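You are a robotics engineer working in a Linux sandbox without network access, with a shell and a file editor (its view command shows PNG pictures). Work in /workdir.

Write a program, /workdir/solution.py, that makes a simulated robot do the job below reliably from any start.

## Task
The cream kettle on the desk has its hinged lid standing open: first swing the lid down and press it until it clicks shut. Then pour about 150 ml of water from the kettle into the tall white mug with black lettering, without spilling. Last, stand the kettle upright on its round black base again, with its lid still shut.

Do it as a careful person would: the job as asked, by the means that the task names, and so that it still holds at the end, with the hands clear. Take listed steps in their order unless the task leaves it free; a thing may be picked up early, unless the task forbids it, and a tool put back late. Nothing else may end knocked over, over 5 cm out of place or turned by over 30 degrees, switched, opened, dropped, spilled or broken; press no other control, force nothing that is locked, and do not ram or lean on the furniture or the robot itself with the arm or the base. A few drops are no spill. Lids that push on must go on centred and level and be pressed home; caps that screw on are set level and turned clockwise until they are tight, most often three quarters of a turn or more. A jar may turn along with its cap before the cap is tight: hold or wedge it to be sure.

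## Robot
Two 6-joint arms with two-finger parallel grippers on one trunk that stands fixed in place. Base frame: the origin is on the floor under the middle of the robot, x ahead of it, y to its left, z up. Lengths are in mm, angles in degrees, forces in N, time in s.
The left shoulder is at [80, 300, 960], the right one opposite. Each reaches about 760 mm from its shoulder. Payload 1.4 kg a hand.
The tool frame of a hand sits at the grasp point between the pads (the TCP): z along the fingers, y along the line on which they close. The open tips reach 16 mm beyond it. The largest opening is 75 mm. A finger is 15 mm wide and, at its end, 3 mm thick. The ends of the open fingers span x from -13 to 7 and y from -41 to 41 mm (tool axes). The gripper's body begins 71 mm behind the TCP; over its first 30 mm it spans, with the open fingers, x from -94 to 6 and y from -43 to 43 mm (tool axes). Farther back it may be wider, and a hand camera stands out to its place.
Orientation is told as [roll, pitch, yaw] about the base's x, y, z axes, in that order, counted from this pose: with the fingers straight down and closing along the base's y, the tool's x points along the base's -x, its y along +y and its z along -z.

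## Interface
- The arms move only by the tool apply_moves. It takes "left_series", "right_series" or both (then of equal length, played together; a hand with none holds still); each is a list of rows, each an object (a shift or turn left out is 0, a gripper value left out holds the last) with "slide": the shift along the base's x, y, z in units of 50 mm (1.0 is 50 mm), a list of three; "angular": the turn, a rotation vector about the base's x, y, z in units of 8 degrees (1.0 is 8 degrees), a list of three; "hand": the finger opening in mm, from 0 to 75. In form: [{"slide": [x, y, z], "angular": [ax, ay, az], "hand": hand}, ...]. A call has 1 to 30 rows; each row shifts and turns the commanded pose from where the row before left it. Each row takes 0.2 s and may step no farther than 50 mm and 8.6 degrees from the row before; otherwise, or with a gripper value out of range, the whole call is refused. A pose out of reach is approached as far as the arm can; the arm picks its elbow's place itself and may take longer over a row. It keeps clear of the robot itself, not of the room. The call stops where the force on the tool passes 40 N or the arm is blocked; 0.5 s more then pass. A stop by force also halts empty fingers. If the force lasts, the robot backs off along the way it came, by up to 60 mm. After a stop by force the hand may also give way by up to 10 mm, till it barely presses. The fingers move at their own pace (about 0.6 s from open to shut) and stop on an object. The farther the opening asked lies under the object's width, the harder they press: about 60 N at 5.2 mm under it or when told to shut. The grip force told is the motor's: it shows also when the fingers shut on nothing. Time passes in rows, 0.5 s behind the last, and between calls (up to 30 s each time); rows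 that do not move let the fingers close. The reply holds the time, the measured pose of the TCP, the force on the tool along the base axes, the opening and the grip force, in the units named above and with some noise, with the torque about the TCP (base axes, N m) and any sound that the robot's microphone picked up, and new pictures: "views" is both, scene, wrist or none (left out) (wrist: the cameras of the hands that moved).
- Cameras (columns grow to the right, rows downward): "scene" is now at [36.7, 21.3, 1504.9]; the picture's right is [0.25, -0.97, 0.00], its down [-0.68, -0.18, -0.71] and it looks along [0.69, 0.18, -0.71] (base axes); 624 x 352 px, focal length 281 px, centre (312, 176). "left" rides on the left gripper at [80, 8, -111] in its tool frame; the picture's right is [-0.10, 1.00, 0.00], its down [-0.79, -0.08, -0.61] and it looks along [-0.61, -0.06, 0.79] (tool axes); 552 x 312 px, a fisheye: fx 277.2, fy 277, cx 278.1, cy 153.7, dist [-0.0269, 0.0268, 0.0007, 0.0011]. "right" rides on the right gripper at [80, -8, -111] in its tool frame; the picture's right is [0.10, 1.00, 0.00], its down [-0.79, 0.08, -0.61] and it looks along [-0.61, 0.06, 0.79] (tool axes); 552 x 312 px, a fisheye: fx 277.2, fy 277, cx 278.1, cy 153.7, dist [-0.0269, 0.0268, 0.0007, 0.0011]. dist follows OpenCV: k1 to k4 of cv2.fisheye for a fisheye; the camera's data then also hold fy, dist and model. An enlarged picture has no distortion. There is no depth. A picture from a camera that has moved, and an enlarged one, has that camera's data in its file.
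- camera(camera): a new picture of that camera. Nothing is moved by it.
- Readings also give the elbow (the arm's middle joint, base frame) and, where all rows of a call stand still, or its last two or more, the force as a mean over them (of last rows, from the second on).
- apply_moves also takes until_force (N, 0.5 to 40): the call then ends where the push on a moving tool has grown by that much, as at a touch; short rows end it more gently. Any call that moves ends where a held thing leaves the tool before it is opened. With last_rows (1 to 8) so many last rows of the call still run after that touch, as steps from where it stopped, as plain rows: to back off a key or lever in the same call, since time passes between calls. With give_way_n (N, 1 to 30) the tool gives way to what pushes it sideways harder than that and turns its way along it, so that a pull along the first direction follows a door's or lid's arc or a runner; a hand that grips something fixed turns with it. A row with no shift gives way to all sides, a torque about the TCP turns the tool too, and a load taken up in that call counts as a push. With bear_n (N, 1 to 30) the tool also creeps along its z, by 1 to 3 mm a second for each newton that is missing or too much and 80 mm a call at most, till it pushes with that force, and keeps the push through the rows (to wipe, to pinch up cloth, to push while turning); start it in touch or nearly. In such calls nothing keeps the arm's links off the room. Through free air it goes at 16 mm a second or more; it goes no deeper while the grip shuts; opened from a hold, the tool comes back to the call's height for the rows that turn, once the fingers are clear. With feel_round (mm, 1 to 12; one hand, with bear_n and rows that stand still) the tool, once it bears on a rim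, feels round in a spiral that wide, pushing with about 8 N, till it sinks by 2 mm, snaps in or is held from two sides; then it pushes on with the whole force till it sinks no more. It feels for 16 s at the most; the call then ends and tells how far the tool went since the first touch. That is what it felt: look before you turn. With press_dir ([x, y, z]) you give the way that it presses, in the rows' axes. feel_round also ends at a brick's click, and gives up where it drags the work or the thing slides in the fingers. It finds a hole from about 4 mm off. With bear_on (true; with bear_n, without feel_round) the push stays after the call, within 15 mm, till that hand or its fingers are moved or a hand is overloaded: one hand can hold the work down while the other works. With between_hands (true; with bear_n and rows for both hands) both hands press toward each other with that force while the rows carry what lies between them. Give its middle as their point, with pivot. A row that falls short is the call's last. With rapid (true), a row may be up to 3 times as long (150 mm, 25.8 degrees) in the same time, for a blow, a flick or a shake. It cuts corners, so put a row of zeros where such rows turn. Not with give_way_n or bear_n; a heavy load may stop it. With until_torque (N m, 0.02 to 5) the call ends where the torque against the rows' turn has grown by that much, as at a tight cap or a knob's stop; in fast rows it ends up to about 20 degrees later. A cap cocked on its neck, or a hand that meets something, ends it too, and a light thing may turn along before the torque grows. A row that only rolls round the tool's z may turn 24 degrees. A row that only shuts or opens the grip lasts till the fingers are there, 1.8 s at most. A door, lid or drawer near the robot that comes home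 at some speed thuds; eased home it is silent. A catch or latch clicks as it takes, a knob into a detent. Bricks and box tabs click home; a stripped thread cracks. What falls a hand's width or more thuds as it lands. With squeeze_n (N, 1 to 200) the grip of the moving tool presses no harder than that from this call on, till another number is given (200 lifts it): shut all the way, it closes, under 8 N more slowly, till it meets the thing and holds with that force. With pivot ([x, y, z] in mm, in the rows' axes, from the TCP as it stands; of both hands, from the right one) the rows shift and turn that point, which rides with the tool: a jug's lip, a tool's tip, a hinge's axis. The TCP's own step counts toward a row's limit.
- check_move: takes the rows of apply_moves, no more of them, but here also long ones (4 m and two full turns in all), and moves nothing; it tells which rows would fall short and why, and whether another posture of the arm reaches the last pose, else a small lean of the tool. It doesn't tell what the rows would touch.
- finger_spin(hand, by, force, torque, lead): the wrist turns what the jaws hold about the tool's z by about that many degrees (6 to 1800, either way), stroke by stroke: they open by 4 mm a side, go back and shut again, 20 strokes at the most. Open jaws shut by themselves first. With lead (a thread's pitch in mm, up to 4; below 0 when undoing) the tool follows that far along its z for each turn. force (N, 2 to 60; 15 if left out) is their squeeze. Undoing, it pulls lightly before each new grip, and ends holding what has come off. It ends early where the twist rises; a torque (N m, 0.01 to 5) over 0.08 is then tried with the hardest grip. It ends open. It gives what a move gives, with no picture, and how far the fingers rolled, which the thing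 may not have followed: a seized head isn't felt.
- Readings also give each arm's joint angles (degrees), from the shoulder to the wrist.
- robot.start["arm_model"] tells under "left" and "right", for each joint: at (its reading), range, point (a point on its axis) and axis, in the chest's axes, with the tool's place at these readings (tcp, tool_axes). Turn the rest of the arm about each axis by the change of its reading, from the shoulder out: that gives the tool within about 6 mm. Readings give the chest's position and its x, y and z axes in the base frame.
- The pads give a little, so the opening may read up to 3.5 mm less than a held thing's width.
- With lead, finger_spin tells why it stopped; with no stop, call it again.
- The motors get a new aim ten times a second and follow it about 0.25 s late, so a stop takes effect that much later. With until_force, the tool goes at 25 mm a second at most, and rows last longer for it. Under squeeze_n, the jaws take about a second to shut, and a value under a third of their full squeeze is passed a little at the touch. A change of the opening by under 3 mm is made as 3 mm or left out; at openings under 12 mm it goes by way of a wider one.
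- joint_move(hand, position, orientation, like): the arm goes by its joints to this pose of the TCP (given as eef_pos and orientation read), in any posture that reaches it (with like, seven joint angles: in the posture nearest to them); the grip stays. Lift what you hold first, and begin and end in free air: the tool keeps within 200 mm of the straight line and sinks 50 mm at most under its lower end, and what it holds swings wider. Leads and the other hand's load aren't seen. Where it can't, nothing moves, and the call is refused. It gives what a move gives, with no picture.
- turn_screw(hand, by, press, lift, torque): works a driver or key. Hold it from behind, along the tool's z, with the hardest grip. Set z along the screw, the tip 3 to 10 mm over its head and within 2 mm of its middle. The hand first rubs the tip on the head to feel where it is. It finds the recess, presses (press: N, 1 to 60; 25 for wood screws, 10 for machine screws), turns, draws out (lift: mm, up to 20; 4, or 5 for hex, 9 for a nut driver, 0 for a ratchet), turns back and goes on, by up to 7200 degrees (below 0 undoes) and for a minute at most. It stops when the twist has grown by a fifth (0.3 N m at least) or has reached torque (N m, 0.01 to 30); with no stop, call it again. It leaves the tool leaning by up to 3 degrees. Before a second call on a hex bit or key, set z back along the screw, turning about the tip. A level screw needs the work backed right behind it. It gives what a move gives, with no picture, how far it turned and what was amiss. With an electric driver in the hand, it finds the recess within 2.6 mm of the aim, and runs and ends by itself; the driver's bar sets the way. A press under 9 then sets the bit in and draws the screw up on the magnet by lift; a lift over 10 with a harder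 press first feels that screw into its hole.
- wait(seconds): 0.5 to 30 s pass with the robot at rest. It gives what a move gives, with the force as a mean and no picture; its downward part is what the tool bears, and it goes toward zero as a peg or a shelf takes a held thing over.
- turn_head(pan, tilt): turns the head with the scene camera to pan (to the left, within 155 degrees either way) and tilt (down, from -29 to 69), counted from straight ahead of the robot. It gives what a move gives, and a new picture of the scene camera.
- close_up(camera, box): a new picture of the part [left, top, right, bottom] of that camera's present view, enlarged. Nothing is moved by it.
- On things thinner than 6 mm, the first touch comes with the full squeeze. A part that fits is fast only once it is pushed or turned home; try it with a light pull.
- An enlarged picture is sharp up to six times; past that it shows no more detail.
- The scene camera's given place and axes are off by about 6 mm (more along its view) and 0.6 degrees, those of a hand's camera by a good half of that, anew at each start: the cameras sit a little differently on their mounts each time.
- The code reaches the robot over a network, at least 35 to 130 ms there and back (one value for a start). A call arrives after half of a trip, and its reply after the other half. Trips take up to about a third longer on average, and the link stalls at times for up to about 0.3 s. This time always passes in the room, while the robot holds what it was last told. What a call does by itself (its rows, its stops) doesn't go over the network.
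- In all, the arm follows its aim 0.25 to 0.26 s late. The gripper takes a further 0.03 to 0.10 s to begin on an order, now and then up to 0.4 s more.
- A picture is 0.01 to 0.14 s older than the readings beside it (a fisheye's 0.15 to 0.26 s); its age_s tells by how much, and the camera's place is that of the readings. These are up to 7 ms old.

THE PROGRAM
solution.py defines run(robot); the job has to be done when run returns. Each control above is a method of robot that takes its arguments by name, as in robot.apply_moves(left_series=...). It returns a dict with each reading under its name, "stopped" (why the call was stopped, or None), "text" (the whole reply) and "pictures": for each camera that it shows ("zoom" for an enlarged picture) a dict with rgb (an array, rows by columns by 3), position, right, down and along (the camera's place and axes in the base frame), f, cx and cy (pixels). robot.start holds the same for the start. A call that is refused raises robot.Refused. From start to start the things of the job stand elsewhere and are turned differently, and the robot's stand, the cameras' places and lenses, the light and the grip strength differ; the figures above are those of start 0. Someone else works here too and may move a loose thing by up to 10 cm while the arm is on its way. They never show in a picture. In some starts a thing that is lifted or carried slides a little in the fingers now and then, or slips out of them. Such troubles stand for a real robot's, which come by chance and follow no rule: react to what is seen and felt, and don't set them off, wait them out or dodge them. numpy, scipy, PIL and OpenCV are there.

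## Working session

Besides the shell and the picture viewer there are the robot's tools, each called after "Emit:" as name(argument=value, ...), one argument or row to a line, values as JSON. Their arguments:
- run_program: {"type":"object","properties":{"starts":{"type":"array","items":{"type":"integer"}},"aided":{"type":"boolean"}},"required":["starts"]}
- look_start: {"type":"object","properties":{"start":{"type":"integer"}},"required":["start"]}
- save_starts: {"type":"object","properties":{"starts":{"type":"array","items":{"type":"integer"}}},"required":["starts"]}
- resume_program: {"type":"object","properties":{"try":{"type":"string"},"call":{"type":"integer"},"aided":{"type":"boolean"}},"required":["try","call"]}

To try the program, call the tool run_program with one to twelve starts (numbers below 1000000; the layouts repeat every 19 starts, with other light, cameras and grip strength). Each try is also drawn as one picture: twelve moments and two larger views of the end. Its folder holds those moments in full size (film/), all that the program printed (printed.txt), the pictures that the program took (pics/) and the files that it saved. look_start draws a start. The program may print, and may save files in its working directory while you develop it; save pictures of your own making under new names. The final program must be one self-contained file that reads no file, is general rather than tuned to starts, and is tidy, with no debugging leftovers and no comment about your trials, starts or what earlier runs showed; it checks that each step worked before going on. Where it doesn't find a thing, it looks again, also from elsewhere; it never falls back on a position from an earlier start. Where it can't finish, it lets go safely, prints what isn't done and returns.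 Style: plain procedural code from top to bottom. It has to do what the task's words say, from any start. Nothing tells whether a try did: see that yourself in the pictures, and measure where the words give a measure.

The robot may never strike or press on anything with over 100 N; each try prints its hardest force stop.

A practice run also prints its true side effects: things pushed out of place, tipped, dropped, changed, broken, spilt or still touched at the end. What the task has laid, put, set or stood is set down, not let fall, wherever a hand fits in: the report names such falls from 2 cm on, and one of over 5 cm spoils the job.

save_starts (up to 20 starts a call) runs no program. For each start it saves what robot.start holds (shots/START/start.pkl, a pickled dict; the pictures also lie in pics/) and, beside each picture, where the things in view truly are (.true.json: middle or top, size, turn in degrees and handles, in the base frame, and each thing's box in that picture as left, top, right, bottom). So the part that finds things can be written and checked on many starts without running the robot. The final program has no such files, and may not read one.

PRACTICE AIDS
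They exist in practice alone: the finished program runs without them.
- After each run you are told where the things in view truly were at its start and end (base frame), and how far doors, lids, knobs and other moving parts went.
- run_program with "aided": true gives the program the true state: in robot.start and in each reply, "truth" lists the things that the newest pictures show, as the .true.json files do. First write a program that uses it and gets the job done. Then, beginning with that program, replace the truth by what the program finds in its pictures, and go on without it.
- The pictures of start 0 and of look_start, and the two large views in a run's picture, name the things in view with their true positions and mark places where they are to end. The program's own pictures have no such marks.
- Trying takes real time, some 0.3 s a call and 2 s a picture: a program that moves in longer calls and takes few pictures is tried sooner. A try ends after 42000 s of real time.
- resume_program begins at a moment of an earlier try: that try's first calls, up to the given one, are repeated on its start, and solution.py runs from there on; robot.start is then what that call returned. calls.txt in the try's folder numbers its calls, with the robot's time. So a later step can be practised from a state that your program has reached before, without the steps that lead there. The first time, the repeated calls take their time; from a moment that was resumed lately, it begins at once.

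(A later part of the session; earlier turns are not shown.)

```bash
cd /workdir && cat src/p2.py
```

```text
# ---------------------------------------------------------------- arms

STIFFNESS = np.array([80, 80, 80, 10, 10, 10.0])       # N m a radian
FRICTION = np.array([0.1, 0.35, 0.6, 0.7, 0.2, 0.2])   # degrees by which a joint trails its aim
TURNING = [0, 1, 3, 4, 5, 6]                           # the third of the seven joints is fixed


class Stuck(Exception):
    """A step of the job did not work."""


def camera_part(robot, name):
    """A part that carries a camera. Shift and twist are what has been seen to lie between its readings and its true pose."""
    return dict(robot=robot, name=name, read=np.eye(4), shift=np.zeros(3), twist=np.eye(3))


def arm_part(robot, name):
    model = {key: np.array(value, float) for key, value in robot.start["arm_model"][name].items()}
    chest = np.array(robot.start["chest position"])
    tool = pose_of(model["tcp"] + chest, Rotation.from_matrix(model["tool_axes"].T).as_rotvec(degrees=True))
    arm = dict(camera_part(robot, name), tool=tool, at=model["at"][TURNING], limits=model["range"][TURNING].T,
               points=model["point"][TURNING] + chest, axes=unit(model["axis"][TURNING]),
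               bias=np.zeros(6), grip=None, load=0.0, clicked=False)
    note(arm, robot.start)
    return arm


def forward(arm, joints):
    """Tool pose, and a point and the direction of each joint's axis."""
    pose, points, axes = np.eye(4), [], []
    for point, axis, angle in zip(arm["points"], arm["axes"], joints - arm["at"]):
        points.append(moved(pose, point))
        axes.append(pose[:3, :3] @ axis)
        pose = pose @ turned_about(point, axis * angle)
    return pose @ arm["tool"], np.array(points), np.array(axes)


def joints_for(arm, pose, joints):
    """The joint angles near the given ones that come closest to a tool pose."""
    for _ in range(40):
        tool, points, axes = forward(arm, joints)
        error = np.r_[pose[:3, 3] - tool[:3, 3], 150 * np.radians(turn_between(tool, pose))]
        if norm(error) < 0.05:
            break
        jacobian = np.c_[np.cross(axes, tool[:3, 3] - points), 150 * axes]
        step = np.degrees(np.linalg.solve(jacobian @ jacobian.T + 40 * np.eye(6), jacobian @ error))
        joints = np.clip(joints + step * 20 / max(20, abs(step).max()), *arm["limits"])
    return joints


def true_pose(part):
    pose = part["read"].copy()
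    pose[:3, :3], pose[:3, 3] = part["twist"] @ pose[:3, :3], pose[:3, 3] + part["shift"]
    return pose


def as_read(part, pose):
    pose = pose.copy()
    pose[:3, :3], pose[:3, 3] = part["twist"].T @ pose[:3, :3], pose[:3, 3] - part["shift"]
    return pose


def correct(part, change):
    """Take in that the part truly stands moved by change from where it was believed to be."""
    pose = change @ true_pose(part)
    part["twist"], part["shift"] = pose[:3, :3] @ part["read"][:3, :3].T, pose[:3, 3] - part["read"][:3, 3]


def note(arm, reply):
    name = arm["name"]
    turn = Rotation.from_euler("xyz", reply[name + "_orientation"], degrees=True).as_rotvec(degrees=True)
    arm["read"] = pose_of(reply[name + "_eef_pos"], turn) @ pose_of(turn=Y * 180)
    arm["joints"] = joints_for(arm, arm["read"], np.array(reply[name + "_joint angles"])[TURNING])
    arm["opening"] = reply[name + "_opening"]
    arm["clicked"] |= "click" in reply["text"]
    if reply["stopped"]:
        raise Stuck(f"the {name} arm was stopped: {reply['stopped']}")


def send(arm, joints):
    joints = np.clip(joints, *arm["limits"])
    tool = forward(arm, joints)[0]
    orientation = Rotation.from_matrix((tool @ pose_of(turn=Y * 180))[:3, :3]).as_euler("xyz", degrees=True)
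    note(arm, arm["robot"].joint_move(hand=arm["name"], position=tool[:3, 3].tolist(), orientation=orientation.tolist(),
                                      like=np.insert(joints, 2, 0).tolist()))


def move(arm, pose, lift=0.0, at=Z * 0, free=True):
    """Bring the tool to a true pose, with lift newtons upward at a point of the tool frame.

    The joints are springs, so their aim leads by the torque that they need. In free air the miss is learned from."""
    wanted = joints_for(arm, as_read(arm, pose), arm["joints"])
    tool, points, axes = forward(arm, wanted)
    sag = np.degrees(np.cross(axes, moved(tool, at) - points)[:, 2] / 1000 / STIFFNESS)
    send(arm, wanted + lift * sag + arm["bias"] + FRICTION * np.clip((wanted - arm["joints"]) / 0.3, -1, 1))
    if free:
        miss = 0.7 * (wanted - arm["joints"])
        if lift:
            heavier = sag @ miss / (sag @ sag)
            arm["load"] += heavier
            miss -= heavier * sag
        arm["bias"] = np.clip(arm["bias"] + miss, -3, 3)


def way(start, end, stride):
    """Poses along the straight way to end, at most stride mm and a third as many degrees apart."""
    shift, turn = end[:3, 3] - start[:3, 3], turn_between(start, end)
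    count = int(max(norm(shift), 3 * norm(turn)) / stride) + 1
    return [pose_of(shift * i / count) @ turned_about(start[:3, 3], turn * i / count) @ start for i in range(1, count + 1)]


def reach(arm, pose, stride=400):
    """Take the empty hand to a pose."""
    for step in way(true_pose(arm), pose, stride):
        move(arm, step)
    for _ in range(2):
        if norm(true_pose(arm)[:3, 3] - pose[:3, 3]) > 3:
            move(arm, pose)


def fingers(arm, opening):
    note(arm, arm["robot"].apply_moves(**{arm["name"] + "_series": [{"hand": opening}] * 4}))


def pause(arm, seconds):
    note(arm, arm["robot"].wait(seconds=seconds))


def arm_balls(arm):
    """Balls that roughly fill an arm, to tell what it hides."""
    half = arm["opening"] / 2
    hand = np.vstack([chain([0, side * (half + 1), 12], [-8, side * (half + 16), -50], np.linspace(4, 23, 8)) for side in (-1, 1)]
                     + [chain([x, -25, -90], [x, 25, -90], [30] * 3) for x in (-70, -40, -15)]
                     + [chain([80, 0, -120], [-45, 0, -150], [35, 35, 40, 50])])
    points = forward(arm, arm["joints"])[1]
    links = [chain(a, b, [55] * 6) for a, b in zip(points[1:], points[2:])]
    return np.vstack([np.c_[moved(true_pose(arm), hand[:, :3]), hand[:, 3]], *links])


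# ---------------------------------------------------------------- looking

def placed(part, pic, arms):
    """The picture with its camera where it truly is, and with what the arms hide in it."""
    change = true_pose(part) @ inv(part["read"])
    return dict(pic, **{axis: change[:3, :3] @ pic[axis] for axis in ("right", "down", "along")},
                position=moved(change, np.array(pic["position"])), blockers=np.vstack([arm_balls(arm) for arm in arms]))


def picture(part, arms):
    part["view"] = part["robot"].camera(camera=part["name"])["pictures"][part["name"]]
    return placed(part, part["view"], arms)


def close_up(part, arms, shape, pose):
    """An enlarged picture of where the shape is believed to be. The camera must not have moved since its last picture."""
    view = placed(part, part["view"], arms)
    middle = moved(pose, shape["middle"])
    half = view["f"] * shape["size"] / norm(middle - view["position"])
    size = np.array(view["rgb"].shape[1::-1])
    centre = np.clip(project(view, middle), 0, size)
    box = np.r_[np.maximum(centre - half, 0), np.minimum(centre + half, size)]
    return placed(part, part["robot"].close_up(camera=part["name"], box=box.tolist())["pictures"]["zoom"], arms)
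```

```bash
cd /workdir && cat src/p3.py && cat src/dev.py && cat tip.py
```

```text
ON_DESK = [30, 30, 7, 0.7, 0.7, 8]     # how far a thing may lie from its guess, seen from the head
FROM_HAND = [15, 15, 15, 4, 4, 4]      # and seen from a hand, or when it is in a hand
MATCHED = 0.3


def search_desk(head, arms, shapes, height, yaws, what):
    """Find a thing that stands on the desk, in any of its shapes. Gives that shape's index and the pose as the head sees it."""
    for pan, tilt in ((0, 48), (15, 42), (-15, 54)):
        head["robot"].turn_head(pan=pan, tilt=tilt)
        pic = picture(head, arms)
        guesses = [pose_of([x, y, height], Z * yaw) for x in (450, 700) for y in (-250, 0, 250) for yaw in yaws]
        pose = max((find(pic, shape, guesses, 150, ON_DESK, level=True) for shape in shapes), key=lambda fit: fit[0])[1]
        pic = close_up(head, arms, shapes[0], pose)
        guesses = [standing(pose, height) @ pose_of(turn=Z * yaw / 8) for yaw in yaws]
        fits = [find(pic, shape, guesses, 20, ON_DESK, level=True) for shape in shapes]
        best = int(np.argmax([fit[0] for fit in fits]))
        if fits[best][0] > MATCHED:
            return best, fits[best][1]
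    raise Stuck(f"the {what} was not found")


def find_kettle(head, arms):
    """Gives the kettle's pose and whether its lid stands open. The head's camera is set true by it."""
    shapes = [kettle_shape(0), kettle_shape(LID_OPEN)]
    is_open, seen = search_desk(head, arms, shapes, DESK + SEAT, range(-180, 180, 45), "kettle")
    kettle = pose_of(moved(seen, Z * 100) * [1, 1, 0] + Z * (DESK + SEAT), Z * heading(seen[:3, 0]))
    correct(head, kettle @ inv(seen))
    return kettle, bool(is_open)


def sight_kettle(left, kettle, shape, pose, reach_mm):
    """Take the hand to a pose and learn from its camera where it truly is beside the kettle."""
    for aside in (0, 25, -25):
        reach(left, pose @ pose_of([0, aside, -abs(aside)]))
        pause(left, 0.7)
        matched, seen = find(picture(left, [left]), shape, [kettle], reach_mm, FROM_HAND)
        if matched > MATCHED:
            return correct(left, kettle @ inv(seen))
    raise Stuck("the left hand's camera did not find the kettle")


# ---------------------------------------------------------------- the lid

FINGERTIP = np.array([5.0, 0.0, 16.0])


def shut_lid(left, kettle, is_open):
    spot = moved(kettle, np.array([20, 27, 203]))
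    yaw = heading(spot - left["points"][0])
    tip_at = lambda place, dip: pointing(moved(kettle, np.array(place)), yaw, dip) @ pose_of(-FINGERTIP)
    fingers(left, 0)
    sight_kettle(left, kettle, kettle_shape(LID_OPEN * is_open), pose_of(-moved(pose_of(turn=Z * yaw), X * 150)) @ tip_at([0, 0, 230], 45), 70)
    left["clicked"] = False
    if is_open:
        reach(left, tip_at([-125, 45, 265], 30))
        reach(left, tip_at([10, 27, 265], 30), stride=30)
    for dip in (55, 50, 45, 40, 35, 30):
        if joints_for(left, as_read(left, tip_at([20, 27, 225], dip)), left["joints"])[2] > 35:
            break
    reach(left, tip_at([20, 27, 235], dip))
    reach(left, tip_at([20, 27, 212], dip))
    for force in range(3, 46, 3):
        if left["clicked"]:
            break
        move(left, tip_at([20, 27, 203], dip), lift=-force, at=FINGERTIP, free=False)
    move(left, tip_at([20, 27, 212], dip), free=False)
    reach(left, tip_at([10, 35, 255], 30))
    reach(left, tip_at([-90, 130, 260], 30))
    return left["clicked"]


# ---------------------------------------------------------------- holding the kettle

GRIP = pointing([-126, -26, 97], -90, 10)


def bear(left, kettle, share=1.0, free=True):
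    """Move the held kettle to a pose, the arm bearing that share of its weight."""
    tipped = norm(kettle[:2, 2])
    move(left, kettle @ left["grip"], share * left["load"], moved(inv(left["grip"]), np.array([10 * tipped, 0, 80 + 15 * tipped])), free)
    if left["opening"] < 10:
        raise Stuck("the kettle slipped out of the fingers")


def held(left):
    return true_pose(left) @ inv(left["grip"])


def carry(left, kettle, stride=60):
    for step in way(held(left) @ pose_of(LIP), kettle @ pose_of(LIP), stride):
        bear(left, step @ pose_of(-LIP))


def take_kettle(left, kettle):
    shape = kettle_shape(0)
    fingers(left, 44)
    sight_kettle(left, kettle, shape, kettle @ pointing([-130, 150, 150], -90, 25), 70)
    sight_kettle(left, kettle, shape, kettle @ pose_of([0, 75, 10]) @ GRIP, 25)
    reach(left, kettle @ GRIP, stride=30)
    fingers(left, 0)
    if not 15 < left["opening"] < 28:
        raise Stuck("the fingers did not close on the handle")
    left["grip"], left["load"] = inv(kettle) @ true_pose(left), 10.5
    bear(left, kettle, 0.5, free=False)
    bear(left, pose_of(Z * 10) @ kettle, free=False)
    bear(left, pose_of(Z * 40) @ kettle, free=False)
    bear(left, pose_of(Z * 75) @ kettle)
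    bear(left, pose_of(Z * 95) @ kettle)


# ---------------------------------------------------------------- pouring

WANTED = 150.0
MUG_RADIUS, MUG_FLOOR, MUG_RIM = 35.0, 7.0, 125.0
WATCHING = np.array([6, 16, 66, 52, 52, -109.0])
POURING = np.array([25, 30, 90, -30, 30, 60.0])
RAISED = np.array([22, -12, 85, 58, 60, -90.0])


def sight_mug(right, arms, mug, reach_mm, blockers):
    """Find the mug from the right hand, whose camera is set true by the mug standing upright on the desk."""
    shape = mug_shape()
    pic = picture(right, arms)
    seen = find(dict(pic, blockers=np.vstack([pic["blockers"], blockers])), shape, [mug], reach_mm, FROM_HAND, level=True)[1]
    pic = close_up(right, arms, shape, seen)
    matched, seen = find(dict(pic, blockers=np.vstack([pic["blockers"], blockers])), shape, [seen], 8, FROM_HAND)
    if matched < MATCHED:
        raise Stuck("the right hand's camera did not find the mug")
    level = turned_about(true_pose(right)[:3, 3], np.degrees(np.cross(seen[:3, 2], Z)))
    place = moved(level, seen[:3, 3])
    correct(right, pose_of(Z * (DESK - place[2])) @ level)
    return pose_of([*place[:2], DESK])


def watch(right, mug):
    """Hold the right hand's camera where it looks down into the mug from the side."""
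    pose = forward(right, WATCHING)[0]
    pose[:3, 3] += moved(mug, np.array([35, -158, 457])) - moved(pose, np.array([80, -8, -111]))
    send(right, joints_for(right, pose, WATCHING))
    pause(right, 1.5)


def tint_of_wall(pic, mug, kettle):
    """Blue against red on the mug's far inner wall, by height (rows, half a millimetre each) and angle; nan where hidden."""
    far = heading(mug[:3, 3] - pic["position"])
    points = mug[:3, 3] + ring(MUG_RADIUS, 0, 40, far - 45, far + 45) + np.arange(0, 100, 0.5)[:, None, None] * Z
    pixels = project(pic, points).astype(np.float32)
    rgb = cv2.remap(cv2.GaussianBlur(pic["rgb"].astype(np.float32), (0, 0), 1.0), pixels, None, cv2.INTER_LINEAR) + 3
    covered = hidden(points[::10], pic["position"], kettle_balls(kettle)).repeat(10, axis=0)
    return np.ma.masked_array(np.log(rgb[..., 2] / rgb[..., 0]), covered)


def water(tint, dry):
    """Millilitres in the mug: water is bluer than the dry wall above it."""
    bluer = tint - dry
    step = sum(bluer[i:i - 12] - bluer[i + 7:len(bluer) + i - 5] for i in range(6)) / 6
    step = np.ma.median(step, axis=1).filled(0) * (step.count(axis=1) > 8)
    if step.max() < 0.04:
        return 0.0
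    return max(step.argmax() / 2 + 3 - MUG_FLOOR, 0) * np.pi * MUG_RADIUS ** 2 / 1000


def over_mug(mug, tilt):
    """The kettle's pose at a tilt: its lip comes down to the mug as its body swings up out of the way."""
    back, high = (np.interp(tilt, [43, 52, 60], steps) for steps in ([35, 20, 12], [110, 62, 32]))
    return mug @ pose_of([-back, 0, MUG_RIM + high], Y * tilt) @ pose_of(-LIP)


def beside_mug(mug):
    return pose_of(mug[:3, 3] + Y * 235, Z * 28) @ over_mug(np.eye(4), 40)


def facing(left, mug):
    """The mug's pose, turned to the way of pouring: with the kettle as far to the left as the arm is at ease with."""
    for yaw in range(-5, 35, 5):
        mug = pose_of(mug[:3, 3], Z * yaw)
        first, last = (joints_for(left, over_mug(mug, tilt) @ GRIP, POURING) for tilt in (43, 86))
        if first[4] > 20 and last[2] > 25:
            break
    return mug


def sight_held(right, left, reach_mm, spread):
    matched, seen = find(picture(right, [right, left]), kettle_shape(0), [held(left)], reach_mm, spread)
    if matched < MATCHED:
        raise Stuck("the right hand's camera did not find the kettle")
    return seen


def pour(left, right, mug):
    arms = [left, right]
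    carry(left, beside_mug(mug))
    mug = facing(left, sight_mug(right, arms, mug, 130, kettle_balls(held(left))))
    carry(left, over_mug(mug, 43))
    for tilt, reach_mm in ((43, 50), (50, 20), (57, 15)):
        carry(left, over_mug(mug, tilt))
        pause(left, 0.6)
        correct(left, sight_held(right, left, reach_mm, FROM_HAND) @ inv(held(left)))
    carry(left, over_mug(mug, tilt))
    look = lambda: tint_of_wall(close_up(right, arms, mug_shape(), mug), mug, held(left))
    dry, amount, gain = look(), 0.0, 0.0
    while amount + gain < WANTED and tilt < 100:
        tilt += 2.0 if amount == 0 else 1.0 if gain < 12 else 0.0
        bear(left, over_mug(mug, tilt))
        seen = sight_held(right, left, 6, [6, 6, 6, 1.5, 1.5, 1.5])
        correct(left, pose_of(moved(seen, LIP) - moved(held(left), LIP)))
        now = water(look(), dry)
        amount, gain = now, now - amount
    bear(left, over_mug(mug, tilt - 12))
    carry(left, over_mug(mug, 52))
    pause(left, 2)
    amount = water(look(), dry)
    carry(left, over_mug(mug, 43))
    carry(left, beside_mug(mug))
    return amount


# ---------------------------------------------------------------- putting it back

def put_back(left, head, arms, home):
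    shape = kettle_shape(0)
    carry(left, pose_of(Z * 95) @ home)
    pause(left, 0.6)
    pic = picture(head, arms)
    pic = close_up(head, arms, shape, held(left))
    correct(left, find(pic, shape, [held(left)], 50, FROM_HAND)[1] @ inv(held(left)))
    pic = close_up(head, arms, dict(base_shape(), size=200), home)
    pic["blockers"] = np.vstack([pic["blockers"], kettle_balls(held(left))])
    base = find(pic, base_shape(), [standing(home, DESK)], 110, [30, 30, 1, 0.2, 0.2, 1], level=True)[1]
    seat = pose_of([*base[:2, 3], DESK + SEAT], Z * heading(home[:3, 0]))
    for height in (40, 22, 22):
        carry(left, pose_of(Z * height) @ seat)
        pause(left, 0.6)
        correct(left, find(close_up(head, arms, shape, held(left)), shape, [held(left)], 15, [8, 8, 8, 2, 2, 2])[1] @ inv(held(left)))
    bear(left, pose_of(Z * 20) @ seat)
    bear(left, pose_of(Z * 8) @ seat)
    for share in (0.85, 0.5, 0.0):
        bear(left, seat, share, free=False)
    left["grip"] = None
    fingers(left, 44)
    start = true_pose(left)
    reach(left, start @ pose_of(-Z * 80), stride=30)
    reach(left, seat @ pointing([-130, 200, 170], -90, 25))
    return seat


def run(robot):
    head, left, right = camera_part(robot, "scene"), arm_part(robot, "left"), arm_part(robot, "right")
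    arms = [left, right]
    send(right, np.where([0, 1, 1, 1, 0, 0], RAISED, right["joints"]))
    send(right, RAISED)
    kettle, is_open = find_kettle(head, arms)
    mug = standing(search_desk(head, arms, [mug_shape()], DESK, [0], "mug")[1], DESK)
    watch(right, mug)
    mug = sight_mug(right, arms, mug, 130, kettle_balls(kettle))
    print("click", shut_lid(left, kettle, is_open))
    take_kettle(left, kettle)
    lifted = left["shift"], left["twist"]
    print("poured", pour(left, right, mug))
    left["shift"], left["twist"] = lifted
    put_back(left, head, arms, kettle)
    print(find_kettle(head, arms)[0][:3, 3])


# ================================================================ development harness
import pickle, time, traceback
np.set_printoptions(precision=1, suppress=True, linewidth=170)
LOG, EV, NOW = [], [], {"truth": {}}
class Proxy:
    def __init__(s, robot): s.r = robot; s.start = robot.start; s.Refused = robot.Refused
    def __getattr__(s, name):
        def call(**kw):
            r = getattr(s.r, name)(**kw)
            for t in r.get("truth", []): NOW["truth"][t["name"]] = t
            NOW["time"] = r.get("time_s", NOW.get("time"))
            for p in r["pictures"].values(): p["n"] = len(LOG) + 1
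            LOG.append({"call": name, "kw": kw, **{k: (v if k != "pictures" else {c: {a: b for a, b in p.items() if a != "rgb"} for c, p in v.items()}) for k, v in r.items()}})
            return r
        return call
def _spy(name, keep):
    f = globals()[name]
    def g(*a, **k):
        t = time.process_time(); n = len(LOG)
        out = f(*a, **k)
        EV.append(dict(f=name, n0=n, n=len(LOG), t=NOW.get("time"), cpu=time.process_time() - t, truth=dict(NOW["truth"]), **keep(out, *a, **k)))
        return out
    globals()[name] = g
_spy("find", lambda out, pic, shape, guesses, reach, spread, level=False: dict(out=out, pic={k: v for k, v in pic.items() if k != "rgb"}, kind={150: "kettle", 80: "mug", 100: "base"}.get(shape["size"]), guesses=guesses, reach=reach, spread=spread, level=level, lid=shape.get("lid")))
_spy("move", lambda out, arm, pose, lift=0.0, at=None, free=True: dict(arm=arm["name"], want=pose, got=true_pose(arm), read=arm["read"], lift=lift, load=arm["load"], bias=arm["bias"].copy(), joints=arm["joints"], grip=arm["grip"], opening=arm["opening"], clicked=arm["clicked"], free=free))
_spy("water", lambda out, tint, dry, *a: dict(out=out, tint=tint.astype(np.float16), dry=dry.astype(np.float16)))
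for _n in ("shut_lid", "take_kettle", "pour", "put_back", "find_kettle", "sight_mug", "search_desk"):
    _spy(_n, lambda out, *a, **k: dict(out=out))
_shape = kettle_shape
def kettle_shape(angle): return dict(_shape(angle), lid=angle)
_run = run
def run(robot):
    try: _run(Proxy(robot))
    except Exception: print(traceback.format_exc()[-500:])
    pickle.dump(LOG, open("log.pkl", "wb")); pickle.dump(EV, open("ev.pkl", "wb"))
def run(robot):
    init(robot); r=head(robot,0,48); M=mugxy(r)
    R=aim(np.degrees(np.arctan2(M[1]-300,M[0]-60)),35); d=R[:,2]*[1,1,0]; d/=np.linalg.norm(d)
    p,_=CMD['left']
    quiet(robot,'left',p+UP*60,hand=0)
    quiet(robot,'left',M-d*110+UP*960,R)
    quiet(robot,'left',M-d*90+UP*868)
    quiet(robot,'left',M+d*50+UP*858,step=25)
    quiet(robot,'left',M+UP*980); robot.wait(seconds=8); r=head(robot,0,48); print(truth(r,'tall mug'))
```

```bash
cd /workdir && ls; ls tools; cat tools/an.py; cat tools/cal.py; cat tools/dry.py; cat tools/w.py
```

```text
build.sh
exp1.py
exp10.py
exp11.py
exp12.py
exp13.py
exp14.py
exp15.py
exp16.py
exp17.py
exp18.py
exp2.py
exp3.py
exp4.py
exp5.py
exp6.py
exp7.py
exp8.py
exp9.py
pics
runs
shots
solution.py
src
start0
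tip.py
tools
v
an.py
blk.py
cal.py
data.py
dry.py
kin.py
lib0.py
lib1.py
obs.py
pr.sh
search.py
sheet.py
stiff.py
t1.py
t2.py
t3.py
t4.py
t5.py
t6.py
t7.py
t8.py
t9.py
w.py
"""an.py RUN [what...]: compact report of a development run"""
import sys; from cal import *
from numpy.linalg import inv,norm
def load(run):
    d=glob.glob(f'/workdir/runs/{run}*')[0]; return d,pickle.load(open(d+'/log.pkl','rb')),pickle.load(open(d+'/ev.pkl','rb'))
def KT(e):
    try: return ktrue({'truth':list(e['truth'].values())})
    except Exception: return None
def MT(e):
    try: return mtrue({'truth':list(e['truth'].values())})
    except Exception: return None
def phases(EV):
    P=[(e['n0'],e['n'],e['f']) for e in EV if e['f'] in('shut_lid','take_kettle','pour','put_back','find_kettle')]
    return lambda n:([p[2][:4] for p in P if p[0]<n<=p[1]]+['-'])[0]
_PC={}
def picof(d,LOG,meta):
    if d not in _PC:
        fs=[f for f in sorted(glob.glob(d+'/pics/*.png')) if not f.split('/')[-1].startswith('000')]; ns=[i+1 for i,r in enumerate(LOG) for _ in r['pictures']]
        _PC[d]=dict(zip(ns[::-1],fs[::-1]))
    return dict(meta,rgb=cv2.imread(_PC[d][meta['n']])[...,::-1].copy())
if __name__=='__main__':
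    d,LOG,EV=load(sys.argv[1]); what=sys.argv[2]; lo,hi=(map(int,sys.argv[3:5]) if len(sys.argv)>3 else (0,9999)); ph=phases(EV); ims=[]
    for e in EV:
        if not lo<=e['n']<=hi: continue
        K=KT(e); h=f"{e['n']} {ph(e['n'])} {e['t']}"
        if e['f']=='find' and ('f' in what or 'i' in what):
            sc,p=e['out']; T=K if e['kind']=='kettle' else MT(e) if e['kind']=='mug' else V.pose_of([*e['truth']['kettle base']['centre'][:2],750]) if e['truth'] else None
            mid=V.Z*(110 if e['kind']=='kettle' else 0); g=e['guesses'][0]
            if 'f' in what: print(h,e['kind'],e['lid'],f"f={e['pic']['f']:.0f} sc={sc:.2f} cpu={e['cpu']:.2f} vs guess",V.moved(p,mid)-V.moved(g,mid),V.turn_between(g,p),*(('vs truth',V.moved(p,mid)-V.moved(T,mid),V.turn_between(T,p)) if T is not None else ()))
            if 'i' in what and e['reach']!=150 and not (e['kind']=='mug' and e['reach']>100):
                im=crop(picof(d,LOG,e['pic']),[(mk(e['lid'] if e['kind']=='kettle' else e['kind']),p)],250); cv2.putText(im,f"{e['n']} {sc:.2f}",(2,12),0,.45,(0,0,255)); ims.append(im)
        if e['f']=='move' and 'm' in what:
            o=[h,e['arm'][0],f"L{e['lift']:.1f} o{e['opening']:.0f}",'miss',e['got'][:3,3]-e['want'][:3,3],f"{norm(V.turn_between(e['got'],e['want'])):.1f}"]
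            if e['grip'] is not None and K is not None:
                w=e['want']@inv(e['grip']); o+=['lip',V.moved(K,V.LIP)-V.moved(w,V.LIP),'foot',(K-w)[:3,3],V.turn_between(w,K),f"tilt {np.degrees(np.arccos(K[2,2])):.1f}"]
            elif 'kettle lid' in e['truth']: o+=['lid',e['truth']['kettle lid']['now'],'F',LOG[e['n']-1]['left_wrist_force'],'click' if e['clicked'] else '']
            print(*o)
        if e['f']=='water' and 'w' in what:
            print(h,f"water {e['out']:.0f}",*((f"tilt {np.degrees(np.arccos(K[2,2])):.1f} lip-mug",V.moved(K,V.LIP)-MT(e)[:3,3]) if K is not None else ()))
    if ims: sheet(ims,6,'/workdir/v/o.png')
import sys; sys.path.insert(0,'/workdir/tools'); sys.path.insert(0,'/workdir/src')
from data import loadpic,runpics,sheet,_L
import numpy as np,cv2,pickle,glob,json,types
np.set_printoptions(precision=1,suppress=True,linewidth=170)
V=types.ModuleType('V')
for f in sorted(glob.glob('/workdir/src/p[0-9].py')): exec(compile(open(f).read(),f,'exec'),V.__dict__)
NB=np.zeros((0,4))
def T4(p): T=np.eye(4); T[:3,3],T[:3,:3]=p; return T
def ktrue(r): return T4(_L['kpose'](r))
def mtrue(r):
    m=_L['truth'](r,'tall mug'); a=np.radians(m['yaw']); return V.pose_of(np.r_[np.array(m['centre'][:2])-19.5*np.array([np.cos(a),np.sin(a)]),750])
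def mk(kind): return V.kettle_shape(kind) if not isinstance(kind,str) else getattr(V,kind+'_shape')()
def calibrate(items,free,windows=(8,6,5,4,3,3,2,2),sig=4.):
    """items: [pic,kind,pose,spread,anchor]"""
    G=[V.slopes(it[0],1.0) for it in items]; D0=dict(V.D)
    for w in windows:
        H=np.eye(len(free))/sig**2; b=-np.array([V.D[k]-D0[k] for k in free])/sig**2
        for it,g in zip(items,G):
            pic,kind,pose,spread,anchor=it[:5]; spread=np.array(spread,float)
            sc,pose=V.refine(pic,g,mk(kind),pose,spread,(w+2,w,w)); it[2]=pose; it[5:]=[sc]
            V.ALL=True; P,px,nr,S,seen=V.outline(pic,mk(kind),pose)
            seen&=((px>3)&(px<np.array(pic['rgb'].shape[1::-1])-4)).all(1); J=[]
            for k in free:
                V.D[k]+=.05; p2=V.outline(pic,mk(kind),pose)[1]; V.D[k]-=.05; J.append(((p2-px)*nr).sum(1)*20)
            V.ALL=False; mid=mk(kind)['middle']; c=V.moved(pose,mid)
            A=np.array([((V.project(pic,P+.1*m)-px)*nr).sum(1)*10 for m in list(np.eye(3))+[np.cross(a,P-c)*np.pi/180 for a in np.eye(3)]]).T[seen]
            J=np.array(J).T[seen]; px,nr,S=px[seen],nr[seen],S[seen]
            off=np.arange(-w,w+.1,.5); r=V.strength(g,px[:,None]+nr[:,None]*off[:,None],nr[:,None],S[:,None])**3*np.exp(-.5*(off/w)**2)
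            pk=off[r.argmax(1)]; near=r*(abs(off-pk[:,None])<=1.5); miss=(near*off).sum(1)/(near.sum(1)+1e-9); wt=.3*r.max(1)**(2/3)/(1+(miss/(.6*w))**2)**2
            e=np.zeros(6) if anchor is None else np.r_[c-V.moved(anchor,mid),V.turn_between(anchor,pose)]
            Haa=(A.T*wt)@A+np.diag(1/spread**2); Hja=(J.T*wt)@A; K=Hja@np.linalg.inv(Haa)
            H+=(J.T*wt)@J-K@Hja.T; b+=(J.T*wt)@miss-K@((A.T*wt)@miss-e/spread**2)
        for k,x in zip(free,np.linalg.solve(H,b)): V.D[k]+=x
    print(', '.join(f'{k}={V.D[k]:.1f}' for k in free)); print('sd',np.sqrt(np.diag(np.linalg.inv(H)))); print(np.array([it[5] for it in items])*100)
def crop(pic,items,size=400,balls=False):
    E=[V.outline(pic,s,p) for s,p in items]; px=np.vstack([e[1] for e in E]); H,W=pic['rgb'].shape[:2]
    lo=np.clip(px.min(0)-8,0,[W-9,H-9]); hi=np.clip(px.max(0)+8,lo+9,[W,H]); sc=size/(hi-lo).max()
    im=cv2.warpAffine(pic['rgb'][...,::-1],np.c_[np.eye(2)*sc,-lo*sc],tuple(((hi-lo)*sc).astype(int)),flags=cv2.INTER_CUBIC); im=(255*(im/255.)**.7).astype(np.uint8)
    for _,px,n,S in E:
        for a,b,s in zip((px-lo)*sc,n,S):
            if abs(a).max()<3000: cv2.line(im,tuple(np.rint(a*16).astype(int)),tuple(np.rint((a+b*3)*16).astype(int)),((255,0,255),(0,255,0),(255,255,0))[s],1,cv2.LINE_AA,4)
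    return im
truth=_L['truth']
from cal import *
from kin import layouts
from numpy.linalg import norm,inv
class R:
    def __getattr__(s,n): return lambda **k:None
TR=[]; ST={}
def setq(arm,q):
    q0=arm['joints']; o=ST['R'] if arm['name']=='left' else ST['L']
    for s in np.linspace(0,1,2+int(abs(q-q0).max()/6))[1:]:
        arm['joints']=q0+(q-q0)*s; arm['read']=V.forward(arm,arm['joints'])[0]
        B=V.arm_balls(arm); A=V.arm_balls(o); L=ST['L']
        if L['grip'] is not None:
            kb=V.kettle_balls(V.held(L)); d=gap(kb,ST['mugb']); rec('kettle-mug',d); rec('kettle-desk',(kb[:,2]-kb[:,3]).min()-750 if ST['ph']=='pour' else 99); rec('kettle-right',gap(kb,V.arm_balls(ST['R']))); rec('kettle-shelf',gap(kb,ST['shelf']))
        else: rec(arm['name']+'-kettle',gap(B[16:],V.kettle_balls(ST['K'])))
        rec('arms',gap(A,B)); rec(arm['name']+'-mug',gap(B,ST['mugb'])); rec('desk',(B[:,2]-B[:,3]).min()-750); rec('trunk',(np.hypot(B[:29,0],B[:29,1])-B[:29,3]).min())
        if arm['name']=='right': rec('right-shelf',gap(B,ST['shelf']))
def gap(A,B): return (norm(A[:,None,:3]-B[:,:3],axis=2)-A[:,3:]-B[:,3]).min()
def rec(k,v):
    if v<ST['min'].get(k,(1e9,))[0]: ST['min'][k]=(int(v),ST['ph'])
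def move(arm,pose,lift=0.,at=np.zeros(3),free=True):
    q=V.joints_for(arm,pose,arm['joints']); tool,P,A=V.forward(arm,q); sag=np.degrees(np.cross(A,V.moved(tool,at)-P)[:,2]/1000/V.STIFFNESS)
    qc=q+sag*lift*(1.25 if lift>0 else 1); rec('-ik',-norm(tool[:3,3]-pose[:3,3])-3*norm(V.turn_between(tool,pose)))
    if arm['name']=='left':
        m=np.minimum(qc-arm['limits'][0],arm['limits'][1]-qc)
        for j in (1,2,3,4,5): rec('j%d'%j,m[j])
    setq(arm,q)
V.move=move; V.send=setq; V.pause=lambda *a:None
def fingers(a,o): a['opening']=o if o or ST['ph']=='lid' else 20
V.fingers=fingers; V.picture=V.close_up=lambda *a:{'blockers':NB}
V.find=lambda pic,shape,g,*a,**k:(1,g[0]); V.sight_mug=lambda r,a,m,*x:m; V.tint_of_wall=lambda *a:0; V.water=lambda *a:(160 if V.heading(V.held(ST["L"])[[2,0],2])>85 else 0)
out={}
for i,(K,M,y) in enumerate(layouts()):
    s=pickle.load(open(f'../shots/{i}/start.pkl','rb')); rb=R(); rb.start=s
    L,Rt=V.arm_part(rb,'left'),V.arm_part(rb,'right'); K=V.pose_of([*K,766],[0,0,45]); M=V.pose_of([*M,750]); d=K[:3,3]-[615,120,766]
    T={}
    for c in('scene','right'):
        for t in json.load(open(f'../shots/0/pics/000_{c}.true.json'))['things']: T[t['name']+str(t['centre'][:1])]=t
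    sh=np.vstack([V.moved(V.pose_of(t['centre']+d,V.Z*t['yaw']),np.array(np.meshgrid(*[np.linspace(-x/2,x/2,int(x/30)+2) for x in t['size']])).reshape(3,-1).T) for n,t in T.items() if 'size' in t and t.get('foot_top_z',[0])[0]>=899]); sh=np.c_[sh,0*sh[:,0]]
    ST.update(L=L,R=Rt,K=K,min={},ph='park',shelf=sh,mugb=np.vstack([np.c_[V.moved(M,V.ring(35,z,16)),np.full(16,5)] for z in (20,60,90,120)]+[[*V.moved(M,V.ring(r,105,1,y,y)[0]),10] for r in (50,70)]))
    rec('start-shelf',gap(V.arm_balls(Rt),sh)); V.send(Rt,np.where([0,1,1,1,0,0],V.RAISED,Rt['joints'])); ST['ph']='p2'; V.send(Rt,V.RAISED); ST['ph']='p3'; V.watch(Rt,M); qr=Rt['joints']; cam=V.moved(Rt['read'],np.array([80,-8,-111]))-M[:3,3]
    ST['ph']='obs'; ST['min']['obs-shelf']=(int(gap(V.arm_balls(Rt),sh)),'obs'); ST['ph']='lid'; V.shut_lid(L,K,True); ST['ph']='take'; V.take_kettle(L,K); ST['ph']='pour'; V.pour(L,Rt,M); ST['ph']='back'; V.put_back(L,None,None,K)
    print(i,qr.round().astype(int),cam.round().astype(int)) if i in (0,5,12,16,1) else 0
    for k,v in ST['min'].items(): out.setdefault(k,[]).append((v[0],v[1],i))
for k,v in out.items(): print(k,sorted(v)[:4])
from an import *
rows=[]
for run in sys.argv[1:]:
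    d,LOG,EV=load(run); W=[e for e in EV if e['f']=='water'][-10:]; a=[];b=[]
    for e in W:
        t=e['tint'].astype(float); x=t-e['dry'].astype(float)
        f=lambda m,o,g:np.where(np.ma.getmaskarray(m),0,np.clip(o+g*m.filled(0),1,255))[::-1][80:].astype(np.uint8)
        im=np.hstack([f(t-np.ma.median(t),100,700),f(x,100,700),np.full((120,3),255,np.uint8)]); im=cv2.resize(im,None,fx=1.7,fy=1.7); im=np.dstack([im]*3)
        y=int((200-80-2*(e['out']*1000/np.pi/V.MUG_RADIUS**2+V.MUG_FLOOR))*1.7); cv2.line(im,(60,y),(76,y),(0,0,255),1); cv2.putText(im,f"{e['out']:.0f}",(2,14),0,.5,(0,255,255)); a.append(im)
    rows.append(np.hstack(a))
sheet(rows,1,'/workdir/v/o.png')
```

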